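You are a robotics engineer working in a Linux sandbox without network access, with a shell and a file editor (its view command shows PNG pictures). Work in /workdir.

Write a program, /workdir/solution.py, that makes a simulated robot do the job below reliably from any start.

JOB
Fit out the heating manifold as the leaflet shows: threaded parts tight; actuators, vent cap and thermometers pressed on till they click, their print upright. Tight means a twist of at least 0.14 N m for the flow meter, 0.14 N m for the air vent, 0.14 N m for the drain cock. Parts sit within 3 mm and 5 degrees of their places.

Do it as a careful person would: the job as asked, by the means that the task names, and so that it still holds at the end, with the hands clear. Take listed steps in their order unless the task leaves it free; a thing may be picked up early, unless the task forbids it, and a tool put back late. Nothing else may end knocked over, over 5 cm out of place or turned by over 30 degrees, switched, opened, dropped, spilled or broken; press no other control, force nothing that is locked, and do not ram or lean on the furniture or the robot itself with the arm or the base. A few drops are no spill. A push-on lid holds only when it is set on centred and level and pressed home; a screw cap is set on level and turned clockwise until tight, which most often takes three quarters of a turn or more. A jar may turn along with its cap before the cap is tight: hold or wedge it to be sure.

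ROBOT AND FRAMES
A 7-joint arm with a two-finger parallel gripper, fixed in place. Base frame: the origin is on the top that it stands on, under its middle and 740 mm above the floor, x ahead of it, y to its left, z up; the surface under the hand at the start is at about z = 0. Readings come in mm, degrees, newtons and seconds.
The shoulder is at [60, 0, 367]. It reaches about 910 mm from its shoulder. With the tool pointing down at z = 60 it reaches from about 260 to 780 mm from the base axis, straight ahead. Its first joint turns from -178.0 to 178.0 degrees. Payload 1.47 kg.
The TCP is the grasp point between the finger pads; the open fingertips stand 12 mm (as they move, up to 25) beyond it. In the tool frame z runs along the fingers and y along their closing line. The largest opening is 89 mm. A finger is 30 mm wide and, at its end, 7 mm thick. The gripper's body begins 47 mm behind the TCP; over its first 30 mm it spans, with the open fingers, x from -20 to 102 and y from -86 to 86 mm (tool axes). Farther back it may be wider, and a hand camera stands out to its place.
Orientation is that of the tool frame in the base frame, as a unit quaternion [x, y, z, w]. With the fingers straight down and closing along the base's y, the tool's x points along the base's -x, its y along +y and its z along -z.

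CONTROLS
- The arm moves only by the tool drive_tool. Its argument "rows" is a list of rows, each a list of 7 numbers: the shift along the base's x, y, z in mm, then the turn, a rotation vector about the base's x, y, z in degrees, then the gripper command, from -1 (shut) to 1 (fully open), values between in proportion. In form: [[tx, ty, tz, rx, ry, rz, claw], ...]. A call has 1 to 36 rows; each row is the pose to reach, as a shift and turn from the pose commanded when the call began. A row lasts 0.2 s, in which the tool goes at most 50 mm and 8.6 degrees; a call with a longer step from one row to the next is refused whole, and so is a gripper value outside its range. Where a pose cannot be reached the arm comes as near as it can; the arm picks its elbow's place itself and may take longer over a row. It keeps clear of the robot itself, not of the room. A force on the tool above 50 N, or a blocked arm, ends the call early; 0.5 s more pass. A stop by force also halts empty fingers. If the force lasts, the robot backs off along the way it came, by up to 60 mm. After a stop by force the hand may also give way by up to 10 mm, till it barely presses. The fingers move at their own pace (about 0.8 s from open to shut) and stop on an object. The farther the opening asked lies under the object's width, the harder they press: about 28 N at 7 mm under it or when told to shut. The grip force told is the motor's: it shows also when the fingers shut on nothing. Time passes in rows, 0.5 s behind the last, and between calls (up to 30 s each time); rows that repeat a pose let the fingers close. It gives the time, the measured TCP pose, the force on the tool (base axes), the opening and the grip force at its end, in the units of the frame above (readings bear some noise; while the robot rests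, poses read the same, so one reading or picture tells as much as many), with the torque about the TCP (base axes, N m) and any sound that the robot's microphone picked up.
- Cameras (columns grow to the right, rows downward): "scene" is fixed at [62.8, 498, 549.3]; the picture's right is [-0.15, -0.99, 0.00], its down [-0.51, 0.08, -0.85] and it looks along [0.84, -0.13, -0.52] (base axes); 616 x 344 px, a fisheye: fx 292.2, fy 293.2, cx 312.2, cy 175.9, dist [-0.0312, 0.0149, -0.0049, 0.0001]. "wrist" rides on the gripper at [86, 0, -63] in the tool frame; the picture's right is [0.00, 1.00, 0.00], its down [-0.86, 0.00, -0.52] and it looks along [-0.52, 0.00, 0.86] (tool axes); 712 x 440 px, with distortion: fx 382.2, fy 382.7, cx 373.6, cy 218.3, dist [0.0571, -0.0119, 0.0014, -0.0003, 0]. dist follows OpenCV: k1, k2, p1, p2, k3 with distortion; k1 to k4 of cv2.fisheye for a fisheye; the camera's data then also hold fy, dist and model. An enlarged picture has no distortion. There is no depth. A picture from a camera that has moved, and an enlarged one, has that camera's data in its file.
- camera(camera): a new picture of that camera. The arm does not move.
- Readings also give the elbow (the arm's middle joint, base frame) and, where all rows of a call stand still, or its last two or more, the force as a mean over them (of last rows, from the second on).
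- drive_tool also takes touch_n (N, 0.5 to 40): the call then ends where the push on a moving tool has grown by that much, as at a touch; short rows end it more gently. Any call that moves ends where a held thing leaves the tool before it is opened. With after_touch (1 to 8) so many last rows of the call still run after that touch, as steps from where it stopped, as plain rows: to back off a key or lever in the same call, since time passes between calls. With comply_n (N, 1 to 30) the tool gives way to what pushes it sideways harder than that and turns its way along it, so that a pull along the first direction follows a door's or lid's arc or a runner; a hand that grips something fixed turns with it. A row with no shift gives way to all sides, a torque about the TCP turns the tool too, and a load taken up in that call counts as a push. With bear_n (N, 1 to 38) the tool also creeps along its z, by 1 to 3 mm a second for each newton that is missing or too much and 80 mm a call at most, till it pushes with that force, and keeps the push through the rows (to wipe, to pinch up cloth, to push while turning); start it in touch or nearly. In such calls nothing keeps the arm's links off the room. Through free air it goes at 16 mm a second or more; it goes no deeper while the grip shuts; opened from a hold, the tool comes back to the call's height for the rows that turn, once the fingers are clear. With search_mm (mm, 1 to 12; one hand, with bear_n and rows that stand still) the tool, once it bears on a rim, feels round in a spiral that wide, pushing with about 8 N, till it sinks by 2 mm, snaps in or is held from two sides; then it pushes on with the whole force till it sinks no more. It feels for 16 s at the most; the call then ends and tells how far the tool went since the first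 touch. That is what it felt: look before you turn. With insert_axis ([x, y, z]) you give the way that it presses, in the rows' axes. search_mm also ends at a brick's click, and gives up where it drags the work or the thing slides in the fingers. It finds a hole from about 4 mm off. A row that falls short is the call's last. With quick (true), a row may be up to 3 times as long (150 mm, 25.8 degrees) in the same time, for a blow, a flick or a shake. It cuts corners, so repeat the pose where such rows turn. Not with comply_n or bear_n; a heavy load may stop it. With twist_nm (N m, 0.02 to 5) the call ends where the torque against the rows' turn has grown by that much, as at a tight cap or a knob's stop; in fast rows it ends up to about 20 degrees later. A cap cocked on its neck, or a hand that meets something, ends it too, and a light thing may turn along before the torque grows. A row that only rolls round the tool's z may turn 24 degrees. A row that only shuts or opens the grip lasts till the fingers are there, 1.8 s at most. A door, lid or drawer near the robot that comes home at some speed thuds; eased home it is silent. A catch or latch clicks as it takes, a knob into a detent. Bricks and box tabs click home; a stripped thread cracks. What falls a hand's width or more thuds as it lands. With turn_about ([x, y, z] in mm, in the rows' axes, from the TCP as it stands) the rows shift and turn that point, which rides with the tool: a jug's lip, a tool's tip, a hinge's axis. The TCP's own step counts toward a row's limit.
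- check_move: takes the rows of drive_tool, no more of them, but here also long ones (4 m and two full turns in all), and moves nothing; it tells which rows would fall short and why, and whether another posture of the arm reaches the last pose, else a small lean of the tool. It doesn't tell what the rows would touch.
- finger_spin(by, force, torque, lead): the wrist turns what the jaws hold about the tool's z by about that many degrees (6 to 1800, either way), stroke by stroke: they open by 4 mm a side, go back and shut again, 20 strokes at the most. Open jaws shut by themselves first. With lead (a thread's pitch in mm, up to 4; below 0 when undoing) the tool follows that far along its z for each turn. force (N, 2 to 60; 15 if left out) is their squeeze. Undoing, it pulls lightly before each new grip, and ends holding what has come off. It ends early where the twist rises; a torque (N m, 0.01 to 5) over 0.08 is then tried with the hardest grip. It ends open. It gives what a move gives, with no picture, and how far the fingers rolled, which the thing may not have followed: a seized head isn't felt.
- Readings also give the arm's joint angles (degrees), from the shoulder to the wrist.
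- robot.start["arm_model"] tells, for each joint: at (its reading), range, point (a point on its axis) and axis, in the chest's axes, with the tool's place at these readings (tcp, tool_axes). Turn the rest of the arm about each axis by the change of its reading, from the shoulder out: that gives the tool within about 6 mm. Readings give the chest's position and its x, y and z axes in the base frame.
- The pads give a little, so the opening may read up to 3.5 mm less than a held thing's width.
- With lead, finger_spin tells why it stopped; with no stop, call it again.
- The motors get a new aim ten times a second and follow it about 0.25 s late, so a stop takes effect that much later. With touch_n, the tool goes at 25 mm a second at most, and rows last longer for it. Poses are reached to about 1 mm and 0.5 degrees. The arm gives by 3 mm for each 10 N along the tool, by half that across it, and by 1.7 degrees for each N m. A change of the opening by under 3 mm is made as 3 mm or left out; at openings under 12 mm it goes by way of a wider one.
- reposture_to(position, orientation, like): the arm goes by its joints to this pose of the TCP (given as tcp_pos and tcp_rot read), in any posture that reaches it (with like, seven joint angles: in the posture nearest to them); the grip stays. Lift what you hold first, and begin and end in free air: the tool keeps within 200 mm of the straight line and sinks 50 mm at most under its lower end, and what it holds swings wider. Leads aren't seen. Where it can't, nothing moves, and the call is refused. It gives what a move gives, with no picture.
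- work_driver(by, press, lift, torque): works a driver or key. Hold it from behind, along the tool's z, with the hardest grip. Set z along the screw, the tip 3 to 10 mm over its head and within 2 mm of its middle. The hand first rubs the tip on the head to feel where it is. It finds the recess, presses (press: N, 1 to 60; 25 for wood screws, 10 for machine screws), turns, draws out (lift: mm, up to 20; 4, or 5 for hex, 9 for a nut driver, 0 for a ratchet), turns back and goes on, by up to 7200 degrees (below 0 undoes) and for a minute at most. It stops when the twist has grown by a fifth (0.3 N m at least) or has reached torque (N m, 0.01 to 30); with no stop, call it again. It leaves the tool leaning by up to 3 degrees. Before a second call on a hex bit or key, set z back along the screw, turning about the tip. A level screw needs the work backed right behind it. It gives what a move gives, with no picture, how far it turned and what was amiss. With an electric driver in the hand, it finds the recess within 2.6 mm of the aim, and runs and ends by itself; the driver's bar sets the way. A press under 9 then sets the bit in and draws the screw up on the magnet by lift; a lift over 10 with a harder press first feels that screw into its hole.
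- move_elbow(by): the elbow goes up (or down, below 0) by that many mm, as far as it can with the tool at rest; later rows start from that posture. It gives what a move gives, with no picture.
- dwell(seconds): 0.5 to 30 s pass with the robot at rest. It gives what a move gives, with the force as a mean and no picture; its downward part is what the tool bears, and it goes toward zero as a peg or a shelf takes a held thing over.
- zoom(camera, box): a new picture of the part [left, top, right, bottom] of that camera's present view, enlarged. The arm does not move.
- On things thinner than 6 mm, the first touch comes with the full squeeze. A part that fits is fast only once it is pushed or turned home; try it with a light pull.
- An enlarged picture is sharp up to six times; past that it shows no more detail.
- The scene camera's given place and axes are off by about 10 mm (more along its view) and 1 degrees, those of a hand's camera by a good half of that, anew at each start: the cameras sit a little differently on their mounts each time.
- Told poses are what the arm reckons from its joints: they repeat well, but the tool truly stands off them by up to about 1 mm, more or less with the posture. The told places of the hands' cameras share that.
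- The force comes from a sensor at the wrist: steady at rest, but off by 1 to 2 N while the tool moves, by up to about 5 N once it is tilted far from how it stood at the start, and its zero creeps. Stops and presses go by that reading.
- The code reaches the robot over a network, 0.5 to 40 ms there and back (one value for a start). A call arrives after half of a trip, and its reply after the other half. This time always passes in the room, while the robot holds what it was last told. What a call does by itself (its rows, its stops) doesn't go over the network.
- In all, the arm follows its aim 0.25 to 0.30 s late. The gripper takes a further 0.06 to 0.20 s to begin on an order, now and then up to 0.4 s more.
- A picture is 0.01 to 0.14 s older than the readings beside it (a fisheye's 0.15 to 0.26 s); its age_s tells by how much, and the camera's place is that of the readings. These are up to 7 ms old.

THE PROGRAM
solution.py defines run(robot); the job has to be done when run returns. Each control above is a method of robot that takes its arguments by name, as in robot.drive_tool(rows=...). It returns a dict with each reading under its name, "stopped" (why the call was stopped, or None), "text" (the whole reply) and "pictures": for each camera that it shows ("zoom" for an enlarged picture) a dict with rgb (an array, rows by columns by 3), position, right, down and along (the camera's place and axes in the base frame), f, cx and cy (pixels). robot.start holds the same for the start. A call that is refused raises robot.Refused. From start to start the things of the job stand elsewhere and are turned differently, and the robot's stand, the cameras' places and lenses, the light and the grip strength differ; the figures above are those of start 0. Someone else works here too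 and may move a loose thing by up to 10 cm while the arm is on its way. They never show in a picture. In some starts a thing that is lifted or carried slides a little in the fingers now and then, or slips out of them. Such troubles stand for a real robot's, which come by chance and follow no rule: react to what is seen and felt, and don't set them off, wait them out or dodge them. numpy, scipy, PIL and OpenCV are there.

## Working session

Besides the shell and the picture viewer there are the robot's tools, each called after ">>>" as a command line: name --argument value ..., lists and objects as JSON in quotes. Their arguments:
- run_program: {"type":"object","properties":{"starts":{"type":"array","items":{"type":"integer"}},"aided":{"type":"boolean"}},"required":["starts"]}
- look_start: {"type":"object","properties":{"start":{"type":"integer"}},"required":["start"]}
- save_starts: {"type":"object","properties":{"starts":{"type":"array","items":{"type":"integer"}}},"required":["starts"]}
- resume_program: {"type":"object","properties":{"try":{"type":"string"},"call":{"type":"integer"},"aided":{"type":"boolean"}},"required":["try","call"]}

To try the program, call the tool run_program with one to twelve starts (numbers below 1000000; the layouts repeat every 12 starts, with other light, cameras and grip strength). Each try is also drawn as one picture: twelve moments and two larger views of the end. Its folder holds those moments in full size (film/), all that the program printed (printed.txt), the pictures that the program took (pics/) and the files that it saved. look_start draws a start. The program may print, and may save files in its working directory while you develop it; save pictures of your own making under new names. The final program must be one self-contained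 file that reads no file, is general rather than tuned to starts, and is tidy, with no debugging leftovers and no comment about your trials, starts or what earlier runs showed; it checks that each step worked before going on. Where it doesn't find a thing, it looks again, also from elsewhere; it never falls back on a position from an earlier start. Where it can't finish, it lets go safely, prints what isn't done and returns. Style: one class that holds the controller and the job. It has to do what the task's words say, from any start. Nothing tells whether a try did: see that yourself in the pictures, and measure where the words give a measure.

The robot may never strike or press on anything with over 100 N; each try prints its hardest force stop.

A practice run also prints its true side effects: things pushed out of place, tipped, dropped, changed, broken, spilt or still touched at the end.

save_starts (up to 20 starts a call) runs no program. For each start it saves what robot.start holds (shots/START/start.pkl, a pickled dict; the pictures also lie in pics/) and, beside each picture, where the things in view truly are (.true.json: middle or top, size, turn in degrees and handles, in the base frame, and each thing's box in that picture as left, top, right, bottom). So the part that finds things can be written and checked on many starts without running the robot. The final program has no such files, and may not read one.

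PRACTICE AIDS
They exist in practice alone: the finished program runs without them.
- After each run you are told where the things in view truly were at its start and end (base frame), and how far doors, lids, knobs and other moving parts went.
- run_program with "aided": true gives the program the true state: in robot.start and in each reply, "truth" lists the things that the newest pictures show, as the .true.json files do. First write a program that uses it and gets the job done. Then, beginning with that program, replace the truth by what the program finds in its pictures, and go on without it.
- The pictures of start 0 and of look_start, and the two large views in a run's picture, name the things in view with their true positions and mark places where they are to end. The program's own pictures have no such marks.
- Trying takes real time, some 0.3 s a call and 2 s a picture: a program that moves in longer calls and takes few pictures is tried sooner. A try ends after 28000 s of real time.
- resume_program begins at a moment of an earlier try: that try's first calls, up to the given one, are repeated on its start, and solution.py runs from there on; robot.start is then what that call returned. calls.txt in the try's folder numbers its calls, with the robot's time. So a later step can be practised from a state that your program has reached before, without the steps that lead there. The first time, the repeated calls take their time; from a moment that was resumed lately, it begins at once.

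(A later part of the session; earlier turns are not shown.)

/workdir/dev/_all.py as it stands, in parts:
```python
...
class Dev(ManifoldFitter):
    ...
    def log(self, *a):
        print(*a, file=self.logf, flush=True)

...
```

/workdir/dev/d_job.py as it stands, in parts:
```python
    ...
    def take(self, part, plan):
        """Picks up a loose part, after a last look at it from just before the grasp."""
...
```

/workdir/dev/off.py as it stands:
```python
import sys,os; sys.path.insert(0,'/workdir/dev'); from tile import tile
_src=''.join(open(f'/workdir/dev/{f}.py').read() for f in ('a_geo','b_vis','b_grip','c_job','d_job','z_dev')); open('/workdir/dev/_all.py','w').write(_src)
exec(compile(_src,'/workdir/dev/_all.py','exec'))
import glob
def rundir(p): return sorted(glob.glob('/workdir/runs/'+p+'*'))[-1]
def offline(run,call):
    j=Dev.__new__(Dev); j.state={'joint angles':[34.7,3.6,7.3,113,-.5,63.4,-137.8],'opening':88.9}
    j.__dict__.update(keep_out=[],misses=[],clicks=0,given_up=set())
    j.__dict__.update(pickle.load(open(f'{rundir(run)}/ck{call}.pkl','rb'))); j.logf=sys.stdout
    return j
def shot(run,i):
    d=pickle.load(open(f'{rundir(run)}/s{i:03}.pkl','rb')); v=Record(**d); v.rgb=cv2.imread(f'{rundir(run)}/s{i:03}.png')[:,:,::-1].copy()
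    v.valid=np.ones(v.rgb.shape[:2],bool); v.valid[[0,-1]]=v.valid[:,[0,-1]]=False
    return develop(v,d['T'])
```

>>> run_program --starts '[11,5]' --aided true

```text
start 11: the program ran to its end; ended at 1502 s after 840 calls; force stops 1, the hardest at 50 N; side effects: none; picture: runs/028_start11/film.png
truly, at the start (base frame, mm): lock ring middle [177.0, 496.0, 7.0], turned 39.0 degrees; valve insert middle [349.0, 241.0, 15.0], turned 70.0 degrees; lock ring middle [231.0, 699.0, 7.0], turned -74.0 degrees; valve insert middle [280.0, 31.0, 15.0], turned 87.0 degrees; lock ring middle [132.0, 430.0, 7.0], turned 149.0 degrees; valve insert middle [178.0, -273.0, 15.0], turned -117.0 degrees; flow meter middle [31.0, 377.0, 11.0], turned 8.0 degrees; valve actuator middle [499.0, -115.0, 20.0], turned 79.0 degrees; flow meter middle [416.0, 366.0, 11.0], turned 3.0 degrees; valve actuator middle [278.0, -263.0, 20.0], turned 116.0 degrees; flow meter middle [96.0, 678.0, 11.0], turned -42.0 degrees; valve actuator middle [348.0, -137.0, 20.0], turned -63.0 degrees; red thermometer middle [109.0, -228.0, 15.0], turned -154.0 degrees; blue thermometer middle [357.0, 20.0, 15.0], turned -147.0 degrees; air vent middle [420.0, 473.0, 17.0], turned 1.0 degrees; vent cap middle [59.0, 514.0, 7.0], turned -28.0 degrees
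truly, at the end (base frame, mm): lock ring middle [314.0, 140.0, 83.0], turned 5.0 degrees; lock ring middle [314.0, 261.0, 83.0], turned 151.0 degrees; lock ring middle [314.0, 200.0, 83.0], turned 117.0 degrees; flow meter middle [314.0, 140.0, 90.0], turned -44.0 degrees; valve actuator middle [218.0, 140.0, 89.0], turned -60.0 degrees; flow meter middle [314.0, 260.0, 90.0], turned 168.0 degrees; valve actuator middle [218.0, 260.0, 89.0], turned 150.0 degrees; flow meter middle [314.0, 200.0, 90.0], turned 49.0 degrees; valve actuator middle [218.0, 200.0, 89.0], turned 120.0 degrees; red thermometer middle [314.0, 320.0, 73.0], turned -90.0 degrees; blue thermometer middle [218.0, 320.0, 73.0], turned -89.0 degrees; air vent middle [314.0, 80.0, 91.0], turned -77.0 degrees; vent cap middle [314.0, 80.0, 121.0], turned -104.0 degrees; drain cock middle [496.0, 549.0, 14.0], turned -80.0 degrees; leaflet middle [555.0, 200.0, 133.0], turned -90.0 degrees; meter holder middle [286.0, 535.0, 6.0], turned -90.0 degrees
trouble: the fingers did not get round the drain cock
trouble: the fingers did not get round the drain cock
trouble: the fingers did not get round the drain cock
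trouble: no drain cock was found
trouble: the air vent needs another grasp
trouble: the air vent needs another grasp
not done: drain cock at port 5: no drain cock was found
16 of 17 parts fitted and checked

start 5: the program ran to its end; ended at 1588 s after 904 calls; force stops 1, the hardest at 50 N; side effects: none; picture: runs/028_start5/film.png
truly, at the start (base frame, mm): lock ring middle [269.0, 282.0, 7.0], turned -160.0 degrees; valve insert middle [472.0, -24.0, 15.0], turned 9.0 degrees; lock ring middle [747.0, 136.0, 7.0], turned 47.0 degrees; valve insert middle [323.0, -263.0, 15.0], turned -137.0 degrees; valve insert middle [286.0, -354.0, 15.0], turned 116.0 degrees; flow meter middle [591.0, 319.0, 11.0], turned 139.0 degrees; valve actuator middle [312.0, -179.0, 20.0], turned -21.0 degrees; flow meter middle [613.0, 487.0, 11.0], turned 139.0 degrees; valve actuator middle [227.0, -242.0, 20.0], turned 48.0 degrees; flow meter middle [501.0, 270.0, 11.0], turned 47.0 degrees; valve actuator middle [150.0, -428.0, 20.0], turned -144.0 degrees; red thermometer middle [37.0, -252.0, 15.0], turned 98.0 degrees; blue thermometer middle [172.0, -314.0, 15.0], turned -55.0 degrees; air vent middle [483.0, 111.0, 17.0], turned 125.0 degrees; drain cock middle [432.0, 421.0, 14.0], turned -76.0 degrees; leaflet middle [559.0, -221.0, 133.0], turned -137.0 degrees
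truly, at the end (base frame, mm): lock ring middle [392.0, -53.0, 83.0], turned 151.0 degrees; lock ring middle [434.0, -10.0, 83.0], turned 31.0 degrees; flow meter middle [392.0, -52.0, 90.0], turned 78.0 degrees; valve actuator middle [366.0, 58.0, 89.0], turned 105.0 degrees; flow meter middle [613.0, 487.0, 11.0], turned 139.0 degrees; valve actuator middle [324.0, 15.0, 89.0], turned 105.0 degrees; flow meter middle [434.0, -10.0, 90.0], turned 64.0 degrees; valve actuator middle [409.0, 100.0, 89.0], turned 101.0 degrees; red thermometer middle [519.0, 75.0, 73.0], turned -135.0 degrees; blue thermometer middle [451.0, 143.0, 73.0], turned -135.0 degrees; air vent middle [349.0, -95.0, 91.0], turned -140.0 degrees; vent cap middle [349.0, -95.0, 121.0], turned 1.0 degrees; drain cock middle [281.0, -27.0, 87.0], turned 54.0 degrees; meter holder middle [651.0, 247.0, 6.0], turned -135.0 degrees; leaflet middle [559.0, -221.0, 133.0], turned -137.0 degrees
trouble: the air vent is not where it was
trouble: the fingers did not get round the flow meter
trouble: the fingers did not get round the flow meter
trouble: the fingers did not get round the flow meter
trouble: no flow meter was found
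trouble: the fingers did not get round the lock ring
trouble: the lock ring is not where it was
not done: flow meter at port 3: no flow meter was found
not done: lock ring at port 3: the part under it is not fitted
15 of 17 parts fitted and checked
```

```bash
cd /workdir && cat > tr <<'E'
#!/bin/bash
# tr RUN [n]: the lines before each trouble
d=$(ls -d /workdir/runs/$1* | tail -1)
./lg $1 | grep -B${2:-8} -A0 "^TROUBLE" | cut -c1-${3:-170}
E
chmod +x tr; ./tr 028_start11 9 | head -64; grep -n "stopped.*50\|force on the tool rose\|above" runs/028_start*/log.txt | cut -c1-330
```

```text
TAKE drain cock [496.3 549.9 13.5] [-1.5 9.9 0.5] lean 75 0 cost 26
301 t=702 drive {n: 1 [0 0 0 0 0 0 -0.1]} p [315.1 260.5 165.2] F [-0.1 -0.1 0.4] w 40.7
302 t=703 repos {} p [454.3 437.9 222.2] F [-0.1 -0.2 0.6] w 40.7
303 t=705 repos {} p [468.2 585. 100.5] F [0.2 -0.1 0.5] w 40.7
 SEEN (array([495.9 549.2 13.5]) np.float64(0.65))
305 t=706 drive {n: 2 [21.7 -0.7 -14.7 -2.2 14.6 1.9 -0.1]} p [473.8 583.9 96.1] F [0.4 -0.1 0.3] w 40.7 out of reach approached as far as the arm can: row 1 (row 1: the 
306 t=707 drive {touch_n: 5 n: 14 [18 -11 -65.1 -1.9 10.6 1 -0.1]} p [473.4 581.5 91.8] F [-0.1 -0.2 0.1] w 40.7 out of reach approached as far as the arm can: row 2 (row
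307 t=708 drive {n: 1 [0 0 0 0 0 0 -0.1]} p [473.6 581.5 92. ] F [-0.2 -0.2 0.4] w 40.7
308 t=709 drive {n: 5 [-2.5 14.3 68.5 0 0 0 -0.1]} p [473.4 583.3 105.6] F [-0.2 0.2 0.3] w 40.7 out of reach approached as far as the arm can: row 2 (row 2: the arm is s
TROUBLE the fingers did not get round the drain cock
--
CHECK 309 drain cock 5
TAKE drain cock [495.9 549.2 13.5] [-1.7 9.8 0.5] lean 75 0 cost 26
310 t=712 drive {n: 1 [0 0 0 0 0 0 -0.1]} p [473.4 583.2 105.5] F [-0.3 -0.4 0.5] w 40.7
311 t=713 repos {} p [466.9 583.8 100.5] F [0 -0.1 0.3] w 40.7
 SEEN (array([495.4 548.9 13.5]) np.float64(0.63))
313 t=714 drive {n: 2 [21.9 0.1 -14.7 -2.7 14.8 2 -0.1]} p [474. 582.9 95.2] F [-0.1 -0.3 0.2] w 40.7 out of reach approached as far as the arm can: row 1 (row 1: the arm
314 t=715 drive {touch_n: 5 n: 14 [17 -10.4 -64.2 -1.8 10.1 1.2 -0.1]} p [473.9 580.9 91.2] F [-0.1 -0.1 0.9] w 40.7 out of reach approached as far as the arm can: row 2 
315 t=716 drive {n: 1 [0 0 0 0 0 0 -0.1]} p [473.7 580.8 91.1] F [-0.2 -0.1 0.6] w 40.7
316 t=717 drive {n: 5 [-2.7 14.3 68.5 0 0 0 -0.1]} p [472.5 583. 105. ] F [-0.1 -0.3 0.8] w 40.7 out of reach approached as far as the arm can: row 2 (row 2: the arm is s
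TROUBLE the fingers did not get round the drain cock
--
CHECK 317 drain cock 5
TAKE drain cock [495.4 548.9 13.5] [-1.9 9.8 0.5] lean 75 0 cost 26
318 t=719 drive {n: 1 [0 0 0 0 0 0 -0.1]} p [472.4 583. 104.8] F [-0.2 -0.4 0.4] w 40.7
319 t=721 repos {} p [465.8 582.5 99.7] F [0.2 -0.2 0.2] w 40.7
 SEEN (array([495.8 549.2 13.5]) np.float64(0.65))
321 t=722 drive {n: 2 [23.7 1.7 -13.9 -2.9 14.7 0.3 -0.1]} p [474.2 582.7 95.6] F [0.1 -0.5 0.1] w 40.7 out of reach approached as far as the arm can: row 1 (row 1: the a
322 t=723 drive {touch_n: 5 n: 14 [17.4 -10 -64.6 -1.8 9.7 0.1 -0.1]} p [473.1 580.2 91. ] F [0.1 0 0.5] w 40.7 out of reach approached as far as the arm can: row 2 (row 
323 t=724 drive {n: 1 [0 0 0 0 0 0 -0.1]} p [473. 580.3 91.2] F [-0.1 -0.1 0.7] w 40.7
324 t=726 drive {n: 5 [-2.6 14.3 68.5 0 0 0 -0.1]} p [470.8 585.6 125.5] F [-0.1 -0.2 0.1] w 40.7 out of reach approached as far as the arm can: row 3 (row 3: the arm is 
TROUBLE the fingers did not get round the drain cock
--
408 t=858 repos {} p [ 103.7 -253.2 206.2] F [0.1 -0.5 0.2] w 40.7
410 t=861 repos {} p [331.4 5.2 206.5] F [-0.4 0.1 0.4] w 40.7
411 t=863 repos {} p [ 96. 282.6 206.3] F [-0.8 0.1 0.4] w 40.7
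413 t=865 repos {} p [263.8 414.4 174. ] F [-0.3 0.2 0.2] w 40.7
414 t=867 repos {} p [480.3 453.1 199.2] F [0.1 -0.3 0.6] w 40.7
416 t=869 repos {} p [163.3 446.8 225.1] F [-0.1 0 0.5] w 40.7
418 t=871 repos {} p [449.7 270.7 281. ] F [0.2 0.2 0.3] w 40.7
419 t=873 repos {} p [544.2 -37.3 331.4] F [0 -0.4 0.9] w 40.7
420 t=875 repos {} p [ 531. -152.4 198.9] F [-0.1 -0.5 0.8] w 40.7
TROUBLE no drain cock was found
--
423 t=878 drive {n: 1 [0 0 0 0 0 0 0]} p [ 531. -152.8 199. ] F [0.3 -0.6 0.7] w 46.0
424 t=881 repos {} p [ 577. -192.3 521.2] F [-0.1 -1.6 1.3] w 46.0
425 t=882 repos {} p [523.6 -70.7 760.1] F [-0.5 -2.1 2.3] w 46.0
426 t=884 repos {} p [570.2 221.6 733.3] F [0 -1.8 1.6] w 46.0
427 t=886 repos {} p [411.3 484.6 736.3] F [0.1 -1.3 1.4] w 46.0
428 t=888 repos {} p [546.1 513.4 463.6] F [0.2 -0.3 0.6] w 46.0
429 t=890 repos {} p [414.8 505.5 102.5] F [-0.5 -0.2 0.4] w 46.0
 TRUE {centre: [420 473 17] yaw: 1 tilt: 88 foot_top_z: [-5 38]}
 SEEN (array([419.2 479.1 16.9]) np.float64(0.21))
TROUBLE the air vent needs another grasp
--
431 t=892 dwell {seconds: 1} p [414.8 505.5 102.6] F [-0.2 -0.3 0.5] w 46.0
CHECK 431 air vent 0
TAKE air vent [419.2 479.1 16.9] [ 1.8 -9.8 0.3] lean 75 0 cost 11
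432 t=894 drive {n: 1 [0 0 0 0 0 0 0]} p [414.8 505.5 102.6] F [-0.6 -0.4 0.6] w 46.0
433 t=894 repos {} p [416.1 505.6 162.8] F [-0.9 -0.4 0.3] w 46.0
434 t=899 repos {} p [425.3 445.6 162.7] F [-0.1 0.3 0.2] w 46.0
435 t=900 repos {} p [425.5 445.7 101.8] F [-0.3 0.3 0.4] w 46.0
 TRUE {centre: [420 473 17] yaw: 1 tilt: 88 foot_top_z: [-5 38]}
 SEEN (array([420.1 472.3 16.9]) np.float64(0.45))
runs/028_start11/log.txt:975:832 t=1497 drive {'n': 1, 'last': [-0.4, -0.6, -1.6, 0.0, 0.0, 0.0, -1.0]} p [313.  318.5 111.3] F [0.3, 0.3, 1.0] T [-0.04, 0.06, 0.0] w 0.0 g 14.3 | stopped in row 1: the force on the tool passed its limit at 50 N (the readings are from after the stop); the commanded pose is now the measured one he
runs/028_start5/log.txt:1092:891 t=1583 drive {'n': 1, 'last': [-0.7, -0.1, -2.0, 0.0, 0.0, 0.0, -1.0]} p [518.7  75.6 111.7] F [-2.8, 0.0, 3.4] T [-0.07, -0.16, -0.02] w 0.0 g 21.8 | stopped in row 1: the force on the tool passed its limit at 50 N (the readings are from after the stop); the commanded pose is now the measured on
```

```bash
cd /workdir && ./lg 028_start5 30 48 | cut -c1-170; ./tr 028_start5 9 | sed -n '1,10p;43,70p'
```

```text
CHECK 30 make_room
LOOSE [(drain cock [430 421 13] 87) (vent cap [528 374 7] 0) (red thermometer [37 -253 14] 0) (lock ring [268 284 7] 0) (actuator [313 -180 20] 90) (air vent [481 111 17]
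TAKE air vent [481.5 111.5 16.9] [9. 4.3 0.3] lean None None cost 30
31 t=61 drive {n: 1 [0 0 0 0 0 0 0.7]} p [ 120.4 -294.9 344.8] F [-0.2 0.2 -0.1] w 76.0
32 t=63 repos {} p [ 404.6 -194.1 236.4] F [0 -0.2 0.1] w 76.0
33 t=65 repos {} p [480.7 150.8 110.7] F [0.3 0.2 0.3] w 76.0
 TRUE {centre: [483 111 17] yaw: 125 tilt: 88 foot_top_z: [-4 38]}
35 t=68 repos {} p [480.1 132.6 164.3] F [0.3 0 0] w 76.0
36 t=69 repos {} p [482.6 109.7 101.6] F [-0.1 0.2 -0.1] w 76.0
 SEEN None
RECOVER
37 t=71 dwell {seconds: 1} p [482.7 110.1 102. ] F [0 0.1 -0.1] w 76.0
38 t=73 repos {} p [418.6 115.4 344.8] F [0 0 0] w 76.0
 TRUE {centre: [483 111 17] yaw: 125 tilt: 88 foot_top_z: [-4 38]}
CHECK 39 make_room
LOOSE [(red thermometer [37 -253 14] 0) (lock ring [268 284 7] 0) (valve insert [473 -23 14] 0) (lock ring [766 424 7] 0) (lock ring [747 137 7] 0) (actuator [151 -428 20
TAKE air vent [482. 111.4 16.9] [9. 4.3 0.3] lean None None cost 31
40 t=80 drive {n: 1 [0 0 0 0 0 0 0.7]} p [418.9 115.4 344.5] F [-0.2 -0.3 -0.3] w 76.0
41 t=82 repos {} p [463.9 110.3 116.5] F [0.3 0.2 0] w 76.0
 TRUE {centre: [483 111 17] yaw: 125 tilt: 88 foot_top_z: [-4 38]}
43 t=83 repos {} p [484. 108.6 102.3] F [-0.2 0.2 0.2] w 76.0
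 SEEN (array([481.7 111. 16.9]) np.float64(0.39))
44 t=85 drive {n: 1 [2.3 -4 -14.1 3 2.3 -0.8 0.7]} p [486.4 104.4 88.3] F [-0.3 0.2 0] w 76.0
45 t=88 drive {touch_n: 5 n: 12 [-3.8 5 -55.8 -0.3 0.2 0.2 0.7]} p [482.3 109.7 32.1] F [0 0.1 0.2] w 76.0
46 t=90 drive {n: 1 [0 0 0 0 0 0 -1]} p [482.5 109.7 32.2] F [-0.6 -0.1 0.7] w 63.2
47 t=90 drive {n: 1 [0 0 2 0 0 0 -1]} p [482.2 109.7 34.1] F [-0.1 0.1 -1.3] w 63.2
48 t=92 drive {n: 5 [0 0 70 0 0 0 -1]} p [482.1 109.1 103.8] F [0 0.3 -1.1] w 63.2
166 t=435 drive {n: 1 [0 0 0 0 0 0 -0.4]} p [434.3 -9.2 184.6] F [-0.5 0.2 0.4] w 26.7
167 t=436 repos {} p [590.7 196.9 168.2] F [-0.3 0.2 0.2] w 26.7
168 t=438 repos {} p [577.8 484.7 99.5] F [0.2 -0.1 0.6] w 26.7
 TRUE {centre: [613 487 11] yaw: 139 tilt: 96 foot_top_z: [-5 26]}
 SEEN (array([612.8 487.8 10.5]) np.float64(0.59))
170 t=439 drive {n: 2 [18.4 17.2 -15.7 -11.2 9.8 -1.8 -0.4]} p [594.1 499.4 85.8] F [0.2 0.1 1.2] w 26.7 out of reach approached as far as the arm can: row 2 (row 2: the 
171 t=440 drive {touch_n: 5 n: 12 [6.6 -1.3 -57.7 -1.5 1 -0.2 -0.4]} p [594.3 497.9 67.2] F [0.2 0.2 1] w 26.7 out of reach approached as far as the arm can: row 5 (row 5
172 t=441 drive {n: 1 [0 0 0 0 0 0 -0.4]} p [594.2 497.9 67.2] F [0.2 0.3 1] w 26.7
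173 t=443 drive {n: 5 [-5.6 4.8 69.6 0 0 0 -0.4]} p [589. 502.9 136.7] F [0.4 0 1] w 26.7
TROUBLE the fingers did not get round the flow meter
TROUBLE no flow meter was found
--
359 t=719 drive {n: 1 [0 0 0 0 0 0 -0]} p [391.8 -52.2 164.7] F [-0.6 0.1 0.4] w 41.9
360 t=722 repos {} p [746.4 138.6 98. ] F [-0.1 0 0.9] w 41.9
 TRUE {centre: [747 136 7] yaw: 47 tilt: 0 foot_top_z: [0 14]}
 SEEN (array([746.6 136.5 7. ]) np.float64(0.67))
362 t=723 drive {n: 1 [0.2 -2.1 -14.2 -0.1 0.1 -0.1 -0]} p [747.3 136.1 84.8] F [-0.6 0.5 1.2] w 41.9
363 t=726 drive {touch_n: 5 n: 12 [-0.7 0.4 -57 -0.1 0.2 -0.1 -0]} p [746.1 136.5 26.4] F [-0.2 0.1 0.8] w 41.9
364 t=727 drive {n: 1 [0 0 0 0 0 0 -1]} p [746.1 136.6 26.5] F [-0.2 0.1 0.8] w 0.0
365 t=728 drive {n: 1 [0 0 0 0 0 0 -0]} p [746.1 136.6 26.4] F [-0.3 0.1 0.9] w 42.5
366 t=730 drive {n: 5 [0 0 70 0 0 0 -0]} p [746. 136.4 96.6] F [-0.6 -0.1 1.1] w 42.5
TROUBLE the fingers did not get round the lock ring
RECOVER
367 t=732 dwell {seconds: 1} p [745.9 136.3 96.7] F [-0.4 -0.1 1] w 42.5
CHECK 367 lock ring 2
TAKE lock ring [746.6 136.5 7. ] [ 0. 0. 10.] lean 0 0 cost 0
368 t=733 drive {n: 1 [0 0 0 0 0 0 -0]} p [745.9 136.3 96.7] F [-0.4 0 0.9] w 42.5
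369 t=734 repos {} p [745.9 136.1 97.4] F [-0.2 0 0.9] w 42.5
 TRUE {centre: [695 121 7] yaw: 48 tilt: 0 foot_top_z: [0 14]}
 SEEN None
TROUBLE the lock ring is not where it was
```

```bash
cd /workdir && cat > dev/holds.py <<'E'
import sys,re,glob,numpy as np
np.set_printoptions(precision=1,suppress=True,linewidth=200)
for pat in sys.argv[1:]:
  for d in sorted(glob.glob('/workdir/runs/'+pat+'*')):
    L=open(d+'/log.txt').read().split('\n'); print(d[-12:]); take=''; shot=0
    for i,l in enumerate(L):
        if l.startswith('TAKE'): take=re.sub(r'\[.*\] ','',l[5:]).split(' cost')[0]
        if ' shot ' in l: shot=l.split()[-1]
        if 'HOLD' in l:
            v=[np.array(x.split(),float) for x in re.findall(r'\[([^\]]*)\]',l)]
            t=[x for x in L[i-3:i] if 'TRUE' in x]
            if t:
                T=eval(t[-1].split('TRUE')[1]); c=np.array(T['centre'])
                print(f'{shot:>3} {take[-24:]:24} true-guess',c-v[0],'tilt',T['tilt'],'true-fit',c-v[1],'slide',v[3],l.split()[-1])
            else: print(f'{shot:>3} {take[-24:]:24} no truth slide',v[3],l.split()[-1])
E
python3 dev/holds.py 028; grep CHECK runs/028_start11/log.txt | tr '\n' ';'
```

```text
/028_start11
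 15 flow meter lean 55 0     true-guess [-0.2 -0.4 -1.2] tilt 1 true-fit [ 0.7 -0.7  0. ] slide [-0.3  0.5  1.8  2.4] 0.37
 17 flow meter lean 45 0     true-guess [-0.2 -0.3 -0.6] tilt 0 true-fit [2.6 2.4 0.2] slide [-4.2 -0.1  3.9  5.4] 0.27
 19 flow meter lean 120 1    true-guess [ 0.7 -0.2 -0.6] tilt 96 true-fit [ 0.   0.3 -2.4] slide [ 1.9  0.5  1.1 -7.6] 0.17
 21 flow meter lean 55 1     true-guess [-0.5 -0.3  1.1] tilt 2 true-fit [0.8 0.3 9.8] slide [-9.7  1.   3.2  5.5] 0.27
 23 lock ring lean 0 0       true-guess [1.  1.1 0.3] tilt 0 true-fit [1.4 1.3 0.9] slide [-0.4  0.   0.6 -1.6] 0.31
 25 lock ring lean 0 0       true-guess [0.8 0.9 0.2] tilt 0 true-fit [1.5 1.8 1.1] slide [-0.9  0.2  0.9 -1.5] 0.33
 27 lock ring lean 15 1      true-guess [ 0.2  0.1 -0.5] tilt 0 true-fit [ 0.5  0.  -0.7] slide [-0.   0.2 -0.2 -0.8] 0.27
 72 air vent lean 75 0       true-guess [-0.1  0.6  0.4] tilt 1 true-fit [-0.3 -2.4 -0.6] slide [-1.6 -0.9  2.4 -0.2] 0.26
 74 vent cap lean 0 0        true-guess [0.7 0.5 0. ] tilt 0 true-fit [-1.4  0.1 -2.2] slide [  3.7   0.3  -2.1 -14.6] 0.19
 76 valve insert lean 0 0    true-guess [0.7 0.2 0.8] tilt 1 true-fit [2.9 0.1 1.9] slide [-1.9  0.   1.1 -1.5] 0.35
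 78 valve insert lean 0 0    true-guess [ 0.1  0.6 -0.4] tilt 0 true-fit [2.  2.3 1.1] slide [-2.3 -0.1  1.5 -1.5] 0.4
 80 valve insert lean 0 0    true-guess [-0.4  0.5 -0.1] tilt 0 true-fit [-2.9  1.   1.1] slide [-2.1  0.2  1.2 -1.4] 0.39
 82 actuator lean 45 0       true-guess [0.3 0.4 0.2] tilt 0 true-fit [ 1.  -0.1 -0.3] slide [-0.7  0.5 -0.1 -2.3] 0.4
 84 actuator lean 55 0       true-guess [-0.2  0.1  0.5] tilt 0 true-fit [-0.7  0.9  1.1] slide [-0.5  0.   1.6  3.4] 0.42
 86 actuator lean 75 0       true-guess [-0.6  0.4  0.4] tilt 1 true-fit [-1.2  1.1 -0.7] slide [-1.4 -0.   0.7  0.4] 0.37
 88 lue thermometer lean 0 0 true-guess [ 0.8  1.2 -0.6] tilt 0 true-fit [ 0.6  0.5 -1.7] slide [ 0.5  0.1 -1.1  0.8] 0.32
 93 red thermometer lean 0 0 true-guess [-0.2  1.   0.4] tilt 0 true-fit [-0.3  1.2  0.2] slide [ 0.   0.1 -0.2 -0.8] 0.35
s/028_start5
 18 air vent lean None None  true-guess [ 0.4 -0.6 -0.5] tilt 89 true-fit [ 0.  -1.7 -2.1] slide [ 0.7  0.7 -1.7  1.9] 0.42
 20 flow meter lean 45 0     true-guess [ 0.1 -0.8 -1.5] tilt 1 true-fit [ 0.1  1.3 -0.8] slide [-0.7  0.6  1.8 -0.8] 0.32
 22 flow meter lean 65 1     true-guess [-0.4  0.  -0.2] tilt 0 true-fit [ 2.   2.6 18.1] slide [-12.6   0.8  13.6 -10.8] 0.19
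 76 lock ring lean 0 0       true-guess [ 0.1 -0.2  0.2] tilt 0 true-fit [10.5  0.2 11. ] slide [-9.5  0.4 10.8 -8.3] 0.23
 80 lock ring lean 0 0       true-guess [ 1.3 -0.1  0. ] tilt 0 true-fit [ 8.5 -0.6  5.5] slide [-6.7 -0.4  5.5 -4.3] 0.25
 82 drain cock lean 75 0     true-guess [-0.3 -1.2  0.2] tilt 3 true-fit [-1.4  2.1 -1.9] slide [-1.5  0.3 -0.5 -9.7] 0.36
 84 air vent lean 55 0       true-guess [-0.3 -0.1 -0.6] tilt 1 true-fit [-0.1 -0.8  0. ] slide [ 0.4  0.5  0.5 -1.2] 0.38
 86 vent cap lean 0 0        true-guess [-0.4 -0.1  1.8] tilt 0 true-fit [1.3 0.2 0.3] slide [-1.4  0.3 -1.5 -2.3] 0.27
 88 valve insert lean 0 0    true-guess [ 0.4 -0.2 -0.3] tilt 1 true-fit [2.5 0.1 1.1] slide [-1.7  0.3  1.4 -1.7] 0.41
 90 valve insert lean 0 0    true-guess [ 0.3 -0.4 -0.1] tilt 1 true-fit [-0.6  2.   1.1] slide [-2.3  0.3  1.2 -1.6] 0.33
 92 valve insert lean 0 0    true-guess [-0.3 -0.1 -0.1] tilt 0 true-fit [-2.8  1.1  1.8] slide [-2.4  0.3  1.8 -1.7] 0.32
 94 actuator lean 65 0       true-guess [-0.1 -0.8 -0.6] tilt 1 true-fit [ 0.2  2.1 -1.3] slide [-1.8 -0.4  2.2 -1.1] 0.48
 96 actuator lean 75 0       true-guess [-0.3 -0.2  0.1] tilt 0 true-fit [-0.6  0.6 -0.6] slide [-0.9  0.1  0.6 -0.3] 0.4
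 98 actuator lean 75 0       true-guess [ 0.6 -1.1 -0.5] tilt 5 true-fit [ 0.5  0.7 -1.4] slide [-1.7  0.2  2.6  5.9] 0.34
100 lue thermometer lean 0 0 true-guess [ 0.4 -0.4 -0.2] tilt 0 true-fit [-0.4 -1.1 -1.9] slide [ 0.8  0.3 -1.7  0.9] 0.36
105 red thermometer lean 0 0 true-guess [-0.3 -0.6 -0.3] tilt 0 true-fit [ 0.  -0.2 -1.3] slide [-0.3  0.2 -1.  -0.5] 0.42
CHECK 29 make_room;CHECK 29 flow meter 1;CHECK 84 flow meter 2;CHECK 137 flow meter 3;CHECK 212 lock ring 1;CHECK 247 lock ring 2;CHECK 271 lock ring 3;CHECK 300 drain cock 5;CHECK 309 drain cock 5;CHECK 317 drain cock 5;CHECK 368 drain cock 5;CHECK 422 air vent 0;CHECK 431 air vent 0;CHECK 437 air vent 0;CHECK 496 vent cap 0;CHECK 527 valve insert 6;CHECK 565 valve insert 7;CHECK 603 valve insert 8;CHECK 649 actuator 6;CHECK 679 actuator 7;CHECK 707 actuator 8;CHECK 737 blue thermometer 9;CHECK 782 red thermometer 4;
```

```bash
cd /workdir && ./lg 028_start11 790 840 | cut -c1-150 | grep -v repos | sed 's/{n: 1 /{/'
```

```text
790 t=1445 drive {[0 0 2 0 0 0 -1]} p [ 110.2 -228.3 42.9] F [0.4 0.1 0.5] w 38.7
791 t=1446 drive {n: 5 [0 0 70 0 0 0 -1]} p [ 110.1 -228.1 113.2] F [0.3 -0.2 0.8] w 38.7
 TRUE {centre: [313 321 103] yaw: 56 tilt: 0 foot_top_z: [88 117]}
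 HOLD guess [313.2 320. 102.6] fit [313.3 319.8 102.8] [ 0.6 1.2 100. ] slide [ 0. 0.1 -0.2 -0.8] 0.35
797 t=1455 drive {[0.2 -0.1 -0.1 0 -0.2 0 -1]} p [313.5 320.4 129.6] F [0.5 0.4 0.4] w 38.7
798 t=1457 drive {touch_n: 3 n: 12 [0.1 -0.2 -33 0.1 0.2 0 -1]} p [313.8 320.6 113.7] F [0.4 0.2 0.7] w 38.7 stopped in row 8: touch; stopped in row 8
799 t=1458 drive {[0 0 -2 0 0 0 -1]} p [313.9 320.4 113.5] F [-0.7 -1.5 5.4] w 38.7
800 t=1459 drive {[-0.1 -0.2 -2 0 0 0 -1]} p [313.9 320.4 113.5] F [-1.7 -2.2 8.1] w 38.7
801 t=1460 drive {[-0.2 -0.2 -2 0 0 0 -1]} p [313.6 319.7 110.7] F [-0.9 -1 6] w 38.7
802 t=1460 drive {[-0.1 -0.1 -2 0 0 0 -1]} p [313.7 319.9 109.9] F [-1.8 -2.4 9.8] w 38.7
803 t=1461 drive {[-0.2 -0.3 -1.5 0 0 0 -1]} p [313.7 319.9 107. ] F [-1.1 -1.6 6.1] w 38.7
804 t=1462 drive {[0.7 0.8 1.9 0 0 0 -1]} p [313.6 319.8 107. ] F [0.5 0.2 1.1] w 38.7
805 t=1463 drive {[0 0 0 0 0 0 0.1]} p [314.1 320.7 106.9] F [-0.1 0.3 0.7] w 48.4
806 t=1464 drive {n: 4 [0 0 50 0 0 0 0.1]} p [313.7 320. 157. ] F [0.3 0.3 0.3] w 48.4
 TRUE {centre: [314 320 80] yaw: 56 tilt: 1 foot_top_z: [65 95]}
808 t=1465 drive {[0 0 0 0 0 0 0.1]} p [313.7 320. 156.7] F [0.3 0.2 0.4] w 48.4
810 t=1467 drive {turn_about: [-0.12156337257681571 0.09333962889257919 -86.4] n: 1 [0.3 0.2 0 0 -0.3 0 0.1]} p [313.5 320.7 151.6] F [0.2 0.1 0.7] w 
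811 t=1470 drive {touch_n: 5 n: 10 [0 -0.8 -45.1 0.2 0.3 0 0.1]} p [313.5 319.4 106.6] F [0 0.1 0.6] w 48.4
812 t=1471 drive {[0 0 0 0 0 0 -1]} p [313.5 319.3 106.7] F [0.2 -0.1 1.3] w 38.7
813 t=1473 drive {turn_about: [-0.021563372576792972 0.5933396288925792 -41.3] n: 10 [0 0 0 0 0 -73 -1]} p [313.5 319.9 106.6] F [2.1 -0.4 0.8] w 38.7
814 t=1474 drive {[0 0 0 0 0 0 0.1]} p [312.5 320.4 106.6] F [0.1 0.4 0.8] w 48.4
815 t=1477 drive {turn_about: [0.978436627423207 -0.5066603711073867 -41.19999999999999] n: 10 [0.9 0.6 0 -0.3 0 73.2 0.1]} p [313.8 319.3 106.6] F [0
816 t=1478 drive {touch_n: 5 n: 1 [-0.3 0.6 -0.1 -0.1 0.1 0 0.1]} p [312.9 319.8 106.5] F [0.2 0.1 0.7] w 48.4
817 t=1479 drive {[0 0 0 0 0 0 -1]} p [313.2 319.9 106.8] F [0.3 0.2 1] w 38.7
818 t=1482 drive {turn_about: [0.2784366274232184 -0.006660371107386709 -41.39999999999999] n: 10 [0 0 0 0 0 -73 -1]} p [313.6 320.1 106.7] F [-0.1 0.
819 t=1483 drive {[0 0 0 0 0 0 0.1]} p [313.6 320.1 106.7] F [0.2 0.2 0.9] w 48.8
820 t=1484 drive {n: 3 [0 0 45 0 0 0 0.1]} p [313.4 320.1 151.2] F [0.2 0 0.5] w 48.8
 TRUE {centre: [314 320 79] yaw: -90 tilt: 2 foot_top_z: [64 95]}
822 t=1486 drive {[0 0 0 0 0 0 -1]} p [313.6 320.5 151.1] F [0.5 0.2 0.4] w 0.0
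824 t=1490 drive {touch_n: 3 n: 15 [-0.3 -0.2 -58.5 -0.2 0.1 -0.1 -1]} p [313.3 319.4 118. ] F [0 0 1.1] w 0.0 stopped in row 14: touch; stopped in ro
825 t=1491 drive {[0 0 -2 0 0 0 -1]} p [313.1 320.1 118.1] F [-1.4 -1.3 6.1] w 0.0
826 t=1492 drive {[-0.1 -0.1 -2 0 0 0 -1]} p [313. 320.3 118.1] F [-1.7 -1.9 8.3] w 0.0
827 t=1492 drive {[-0.2 -0.2 -2 0 0 0 -1]} p [313.1 320. 117.6] F [-2.4 -2.7 11.6] w 0.0
828 t=1493 drive {[-0.2 -0.3 -2 0 0 0 -1]} p [313.2 319.9 116.7] F [-3.3 -3.7 15.8] w 0.0
829 t=1494 drive {[-0.3 -0.4 -2 0 0 0 -1]} p [313.2 319.9 116.3] F [-3.9 -4.2 18.6] w 0.0
830 t=1495 drive {[-0.4 -0.4 -2 0 0 0 -1]} p [313.1 319.9 115.9] F [-3.7 -5.3 22.6] w 0.0
831 t=1496 drive {[-0.4 -0.5 -2 0 0 0 -1]} p [313.1 319.8 115.5] F [-4.5 -6 25.6] w 0.0
832 t=1497 drive {[-0.4 -0.6 -1.6 0 0 0 -1]} p [313. 318.5 111.3] F [0.3 0.3 1] w 0.0 stopped in row 1: the force on the tool passed its limit at
833 t=1498 drive {n: 2 [0 0 50 0 0 0 -1]} p [313.2 318.5 161.3] F [0 0.3 0.5] w 0.0
 TRUE {centre: [314 320 73] yaw: -90 tilt: 0 foot_top_z: [58 87]}
835 t=1502 drive {touch_n: 10 n: 2 [0 0 80 0 0 0 -1]} p [313.3 319. 241.4] F [0.3 0.1 0.7] w 0.0
```

```bash
cd /workdir && grep -m2 "out of reach" runs/028_start11/log.txt | cut -c150-700; grep -h "out of reach" runs/028_start*/log.txt | wc -l; sed -n 305,306p runs/028_start11/calls.txt | cut -c1-300; ls runs/028_start11/pics | head -4; python3 - <<'E'
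exec(open('/workdir/dev/off.py').read())
for r,c in (('028_start11',309),('028_start11',317),('028_start5',173)):
    try:
        j=offline(r,c); print(j.joints, j.pos)
    except Exception as e: print(e)
E
```

```text
0 |  out of reach, approached as far as the arm can: row 1 (row 1: the arm is stretched; short by 6.0 mm and 3.0 degrees)
, 0.03] w 40.7 g 0.1 |  out of reach, approached as far as the arm can: row 2 (row 2: the arm is stretched; short by 5.0 mm and 1.0 degrees)
15
305 706.3 s drive_tool
306 707.3 s drive_tool
000_scene.json
000_scene.png
000_wrist.json
000_wrist.png
[ 62.2  80.7 -12.1  25.1  -3.2  77.5 143. ] [473.4 583.2 105.5]
[ 62.2  80.7 -12.1  25.   -3.2  77.6 142. ] [472.4 583.  104.8]
[Errno 2] No such file or directory: '/workdir/runs/028_start5/ck173.pkl'
```

```bash
cd /workdir && wc -l dev/*.py && cat m && cat mk.sh && cat rs
```

```text
EXP 021/022: insert is a progressive press fit: in grip 9N->foot 70, 16N->66, fingertip ~26N -> home foot 57 (no sound). thermometer: first bump at foot 71 (~18N), 62 at 22N, 'heard: snap' at ~28N -> foot 58 top 87. bear_n overshoots (52N stop) at break-through; pushing down gives radial-outward lateral force (~0.4*F) -> null it. Actuator on unseated insert tips over. After bear the commanded pose stays ~0.4mm/N lower.
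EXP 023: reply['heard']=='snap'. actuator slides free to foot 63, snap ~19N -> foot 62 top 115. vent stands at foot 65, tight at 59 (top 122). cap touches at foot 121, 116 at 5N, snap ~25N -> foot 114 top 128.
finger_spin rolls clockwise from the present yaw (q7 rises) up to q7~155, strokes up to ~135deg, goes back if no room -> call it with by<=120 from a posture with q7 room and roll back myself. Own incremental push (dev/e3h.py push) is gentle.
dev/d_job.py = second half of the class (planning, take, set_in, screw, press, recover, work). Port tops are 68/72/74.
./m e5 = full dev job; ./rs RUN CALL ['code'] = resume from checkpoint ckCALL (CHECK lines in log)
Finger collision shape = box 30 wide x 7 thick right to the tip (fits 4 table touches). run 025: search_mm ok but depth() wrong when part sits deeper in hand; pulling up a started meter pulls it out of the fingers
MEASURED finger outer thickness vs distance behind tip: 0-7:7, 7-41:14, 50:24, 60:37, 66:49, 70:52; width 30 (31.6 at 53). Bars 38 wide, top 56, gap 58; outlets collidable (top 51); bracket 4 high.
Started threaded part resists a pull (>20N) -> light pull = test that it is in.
  1943 dev/_all.py
   218 dev/a_geo.py
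   153 dev/b_grip.py
   571 dev/b_vis.py
    49 dev/base.py
   368 dev/c_job.py
    28 dev/cal1.py
    30 dev/cal2.py
    17 dev/cal3.py
   542 dev/d_job.py
    12 dev/data.py
    22 dev/e1.py
    13 dev/e2.py
    93 dev/e3.py
    81 dev/e3h.py
     7 dev/e4.py
     4 dev/e5.py
    26 dev/e7.py
    15 dev/holds.py
    45 dev/kin.py
    16 dev/mos.py
    14 dev/off.py
    54 dev/plan.py
    31 dev/prof.py
     4 dev/sh.py
    14 dev/t.py
    10 dev/t2.py
    13 dev/tile.py
    31 dev/vt.py
    91 dev/z_dev.py
  4515 total
#!/bin/bash
cd /workdir; ./mk.sh dev/a_geo.py dev/b_vis.py dev/b_grip.py dev/c_job.py dev/d_job.py dev/z_dev.py dev/$1.py; python3 -c "import solution"
#!/bin/bash
cat "$@" > /workdir/solution.py
#!/bin/bash
# rs RUNDIR CALL : build a dev solution that resumes the job from a checkpoint
cat > /workdir/dev/e6.py <<P


def run(robot):
    j = Dev(robot, resume=('$(basename $(ls -d /workdir/runs/$1* | tail -1))', $2))
    ${3:-pass}
    j.assemble()
    j.report()
P
/workdir/m e6
```

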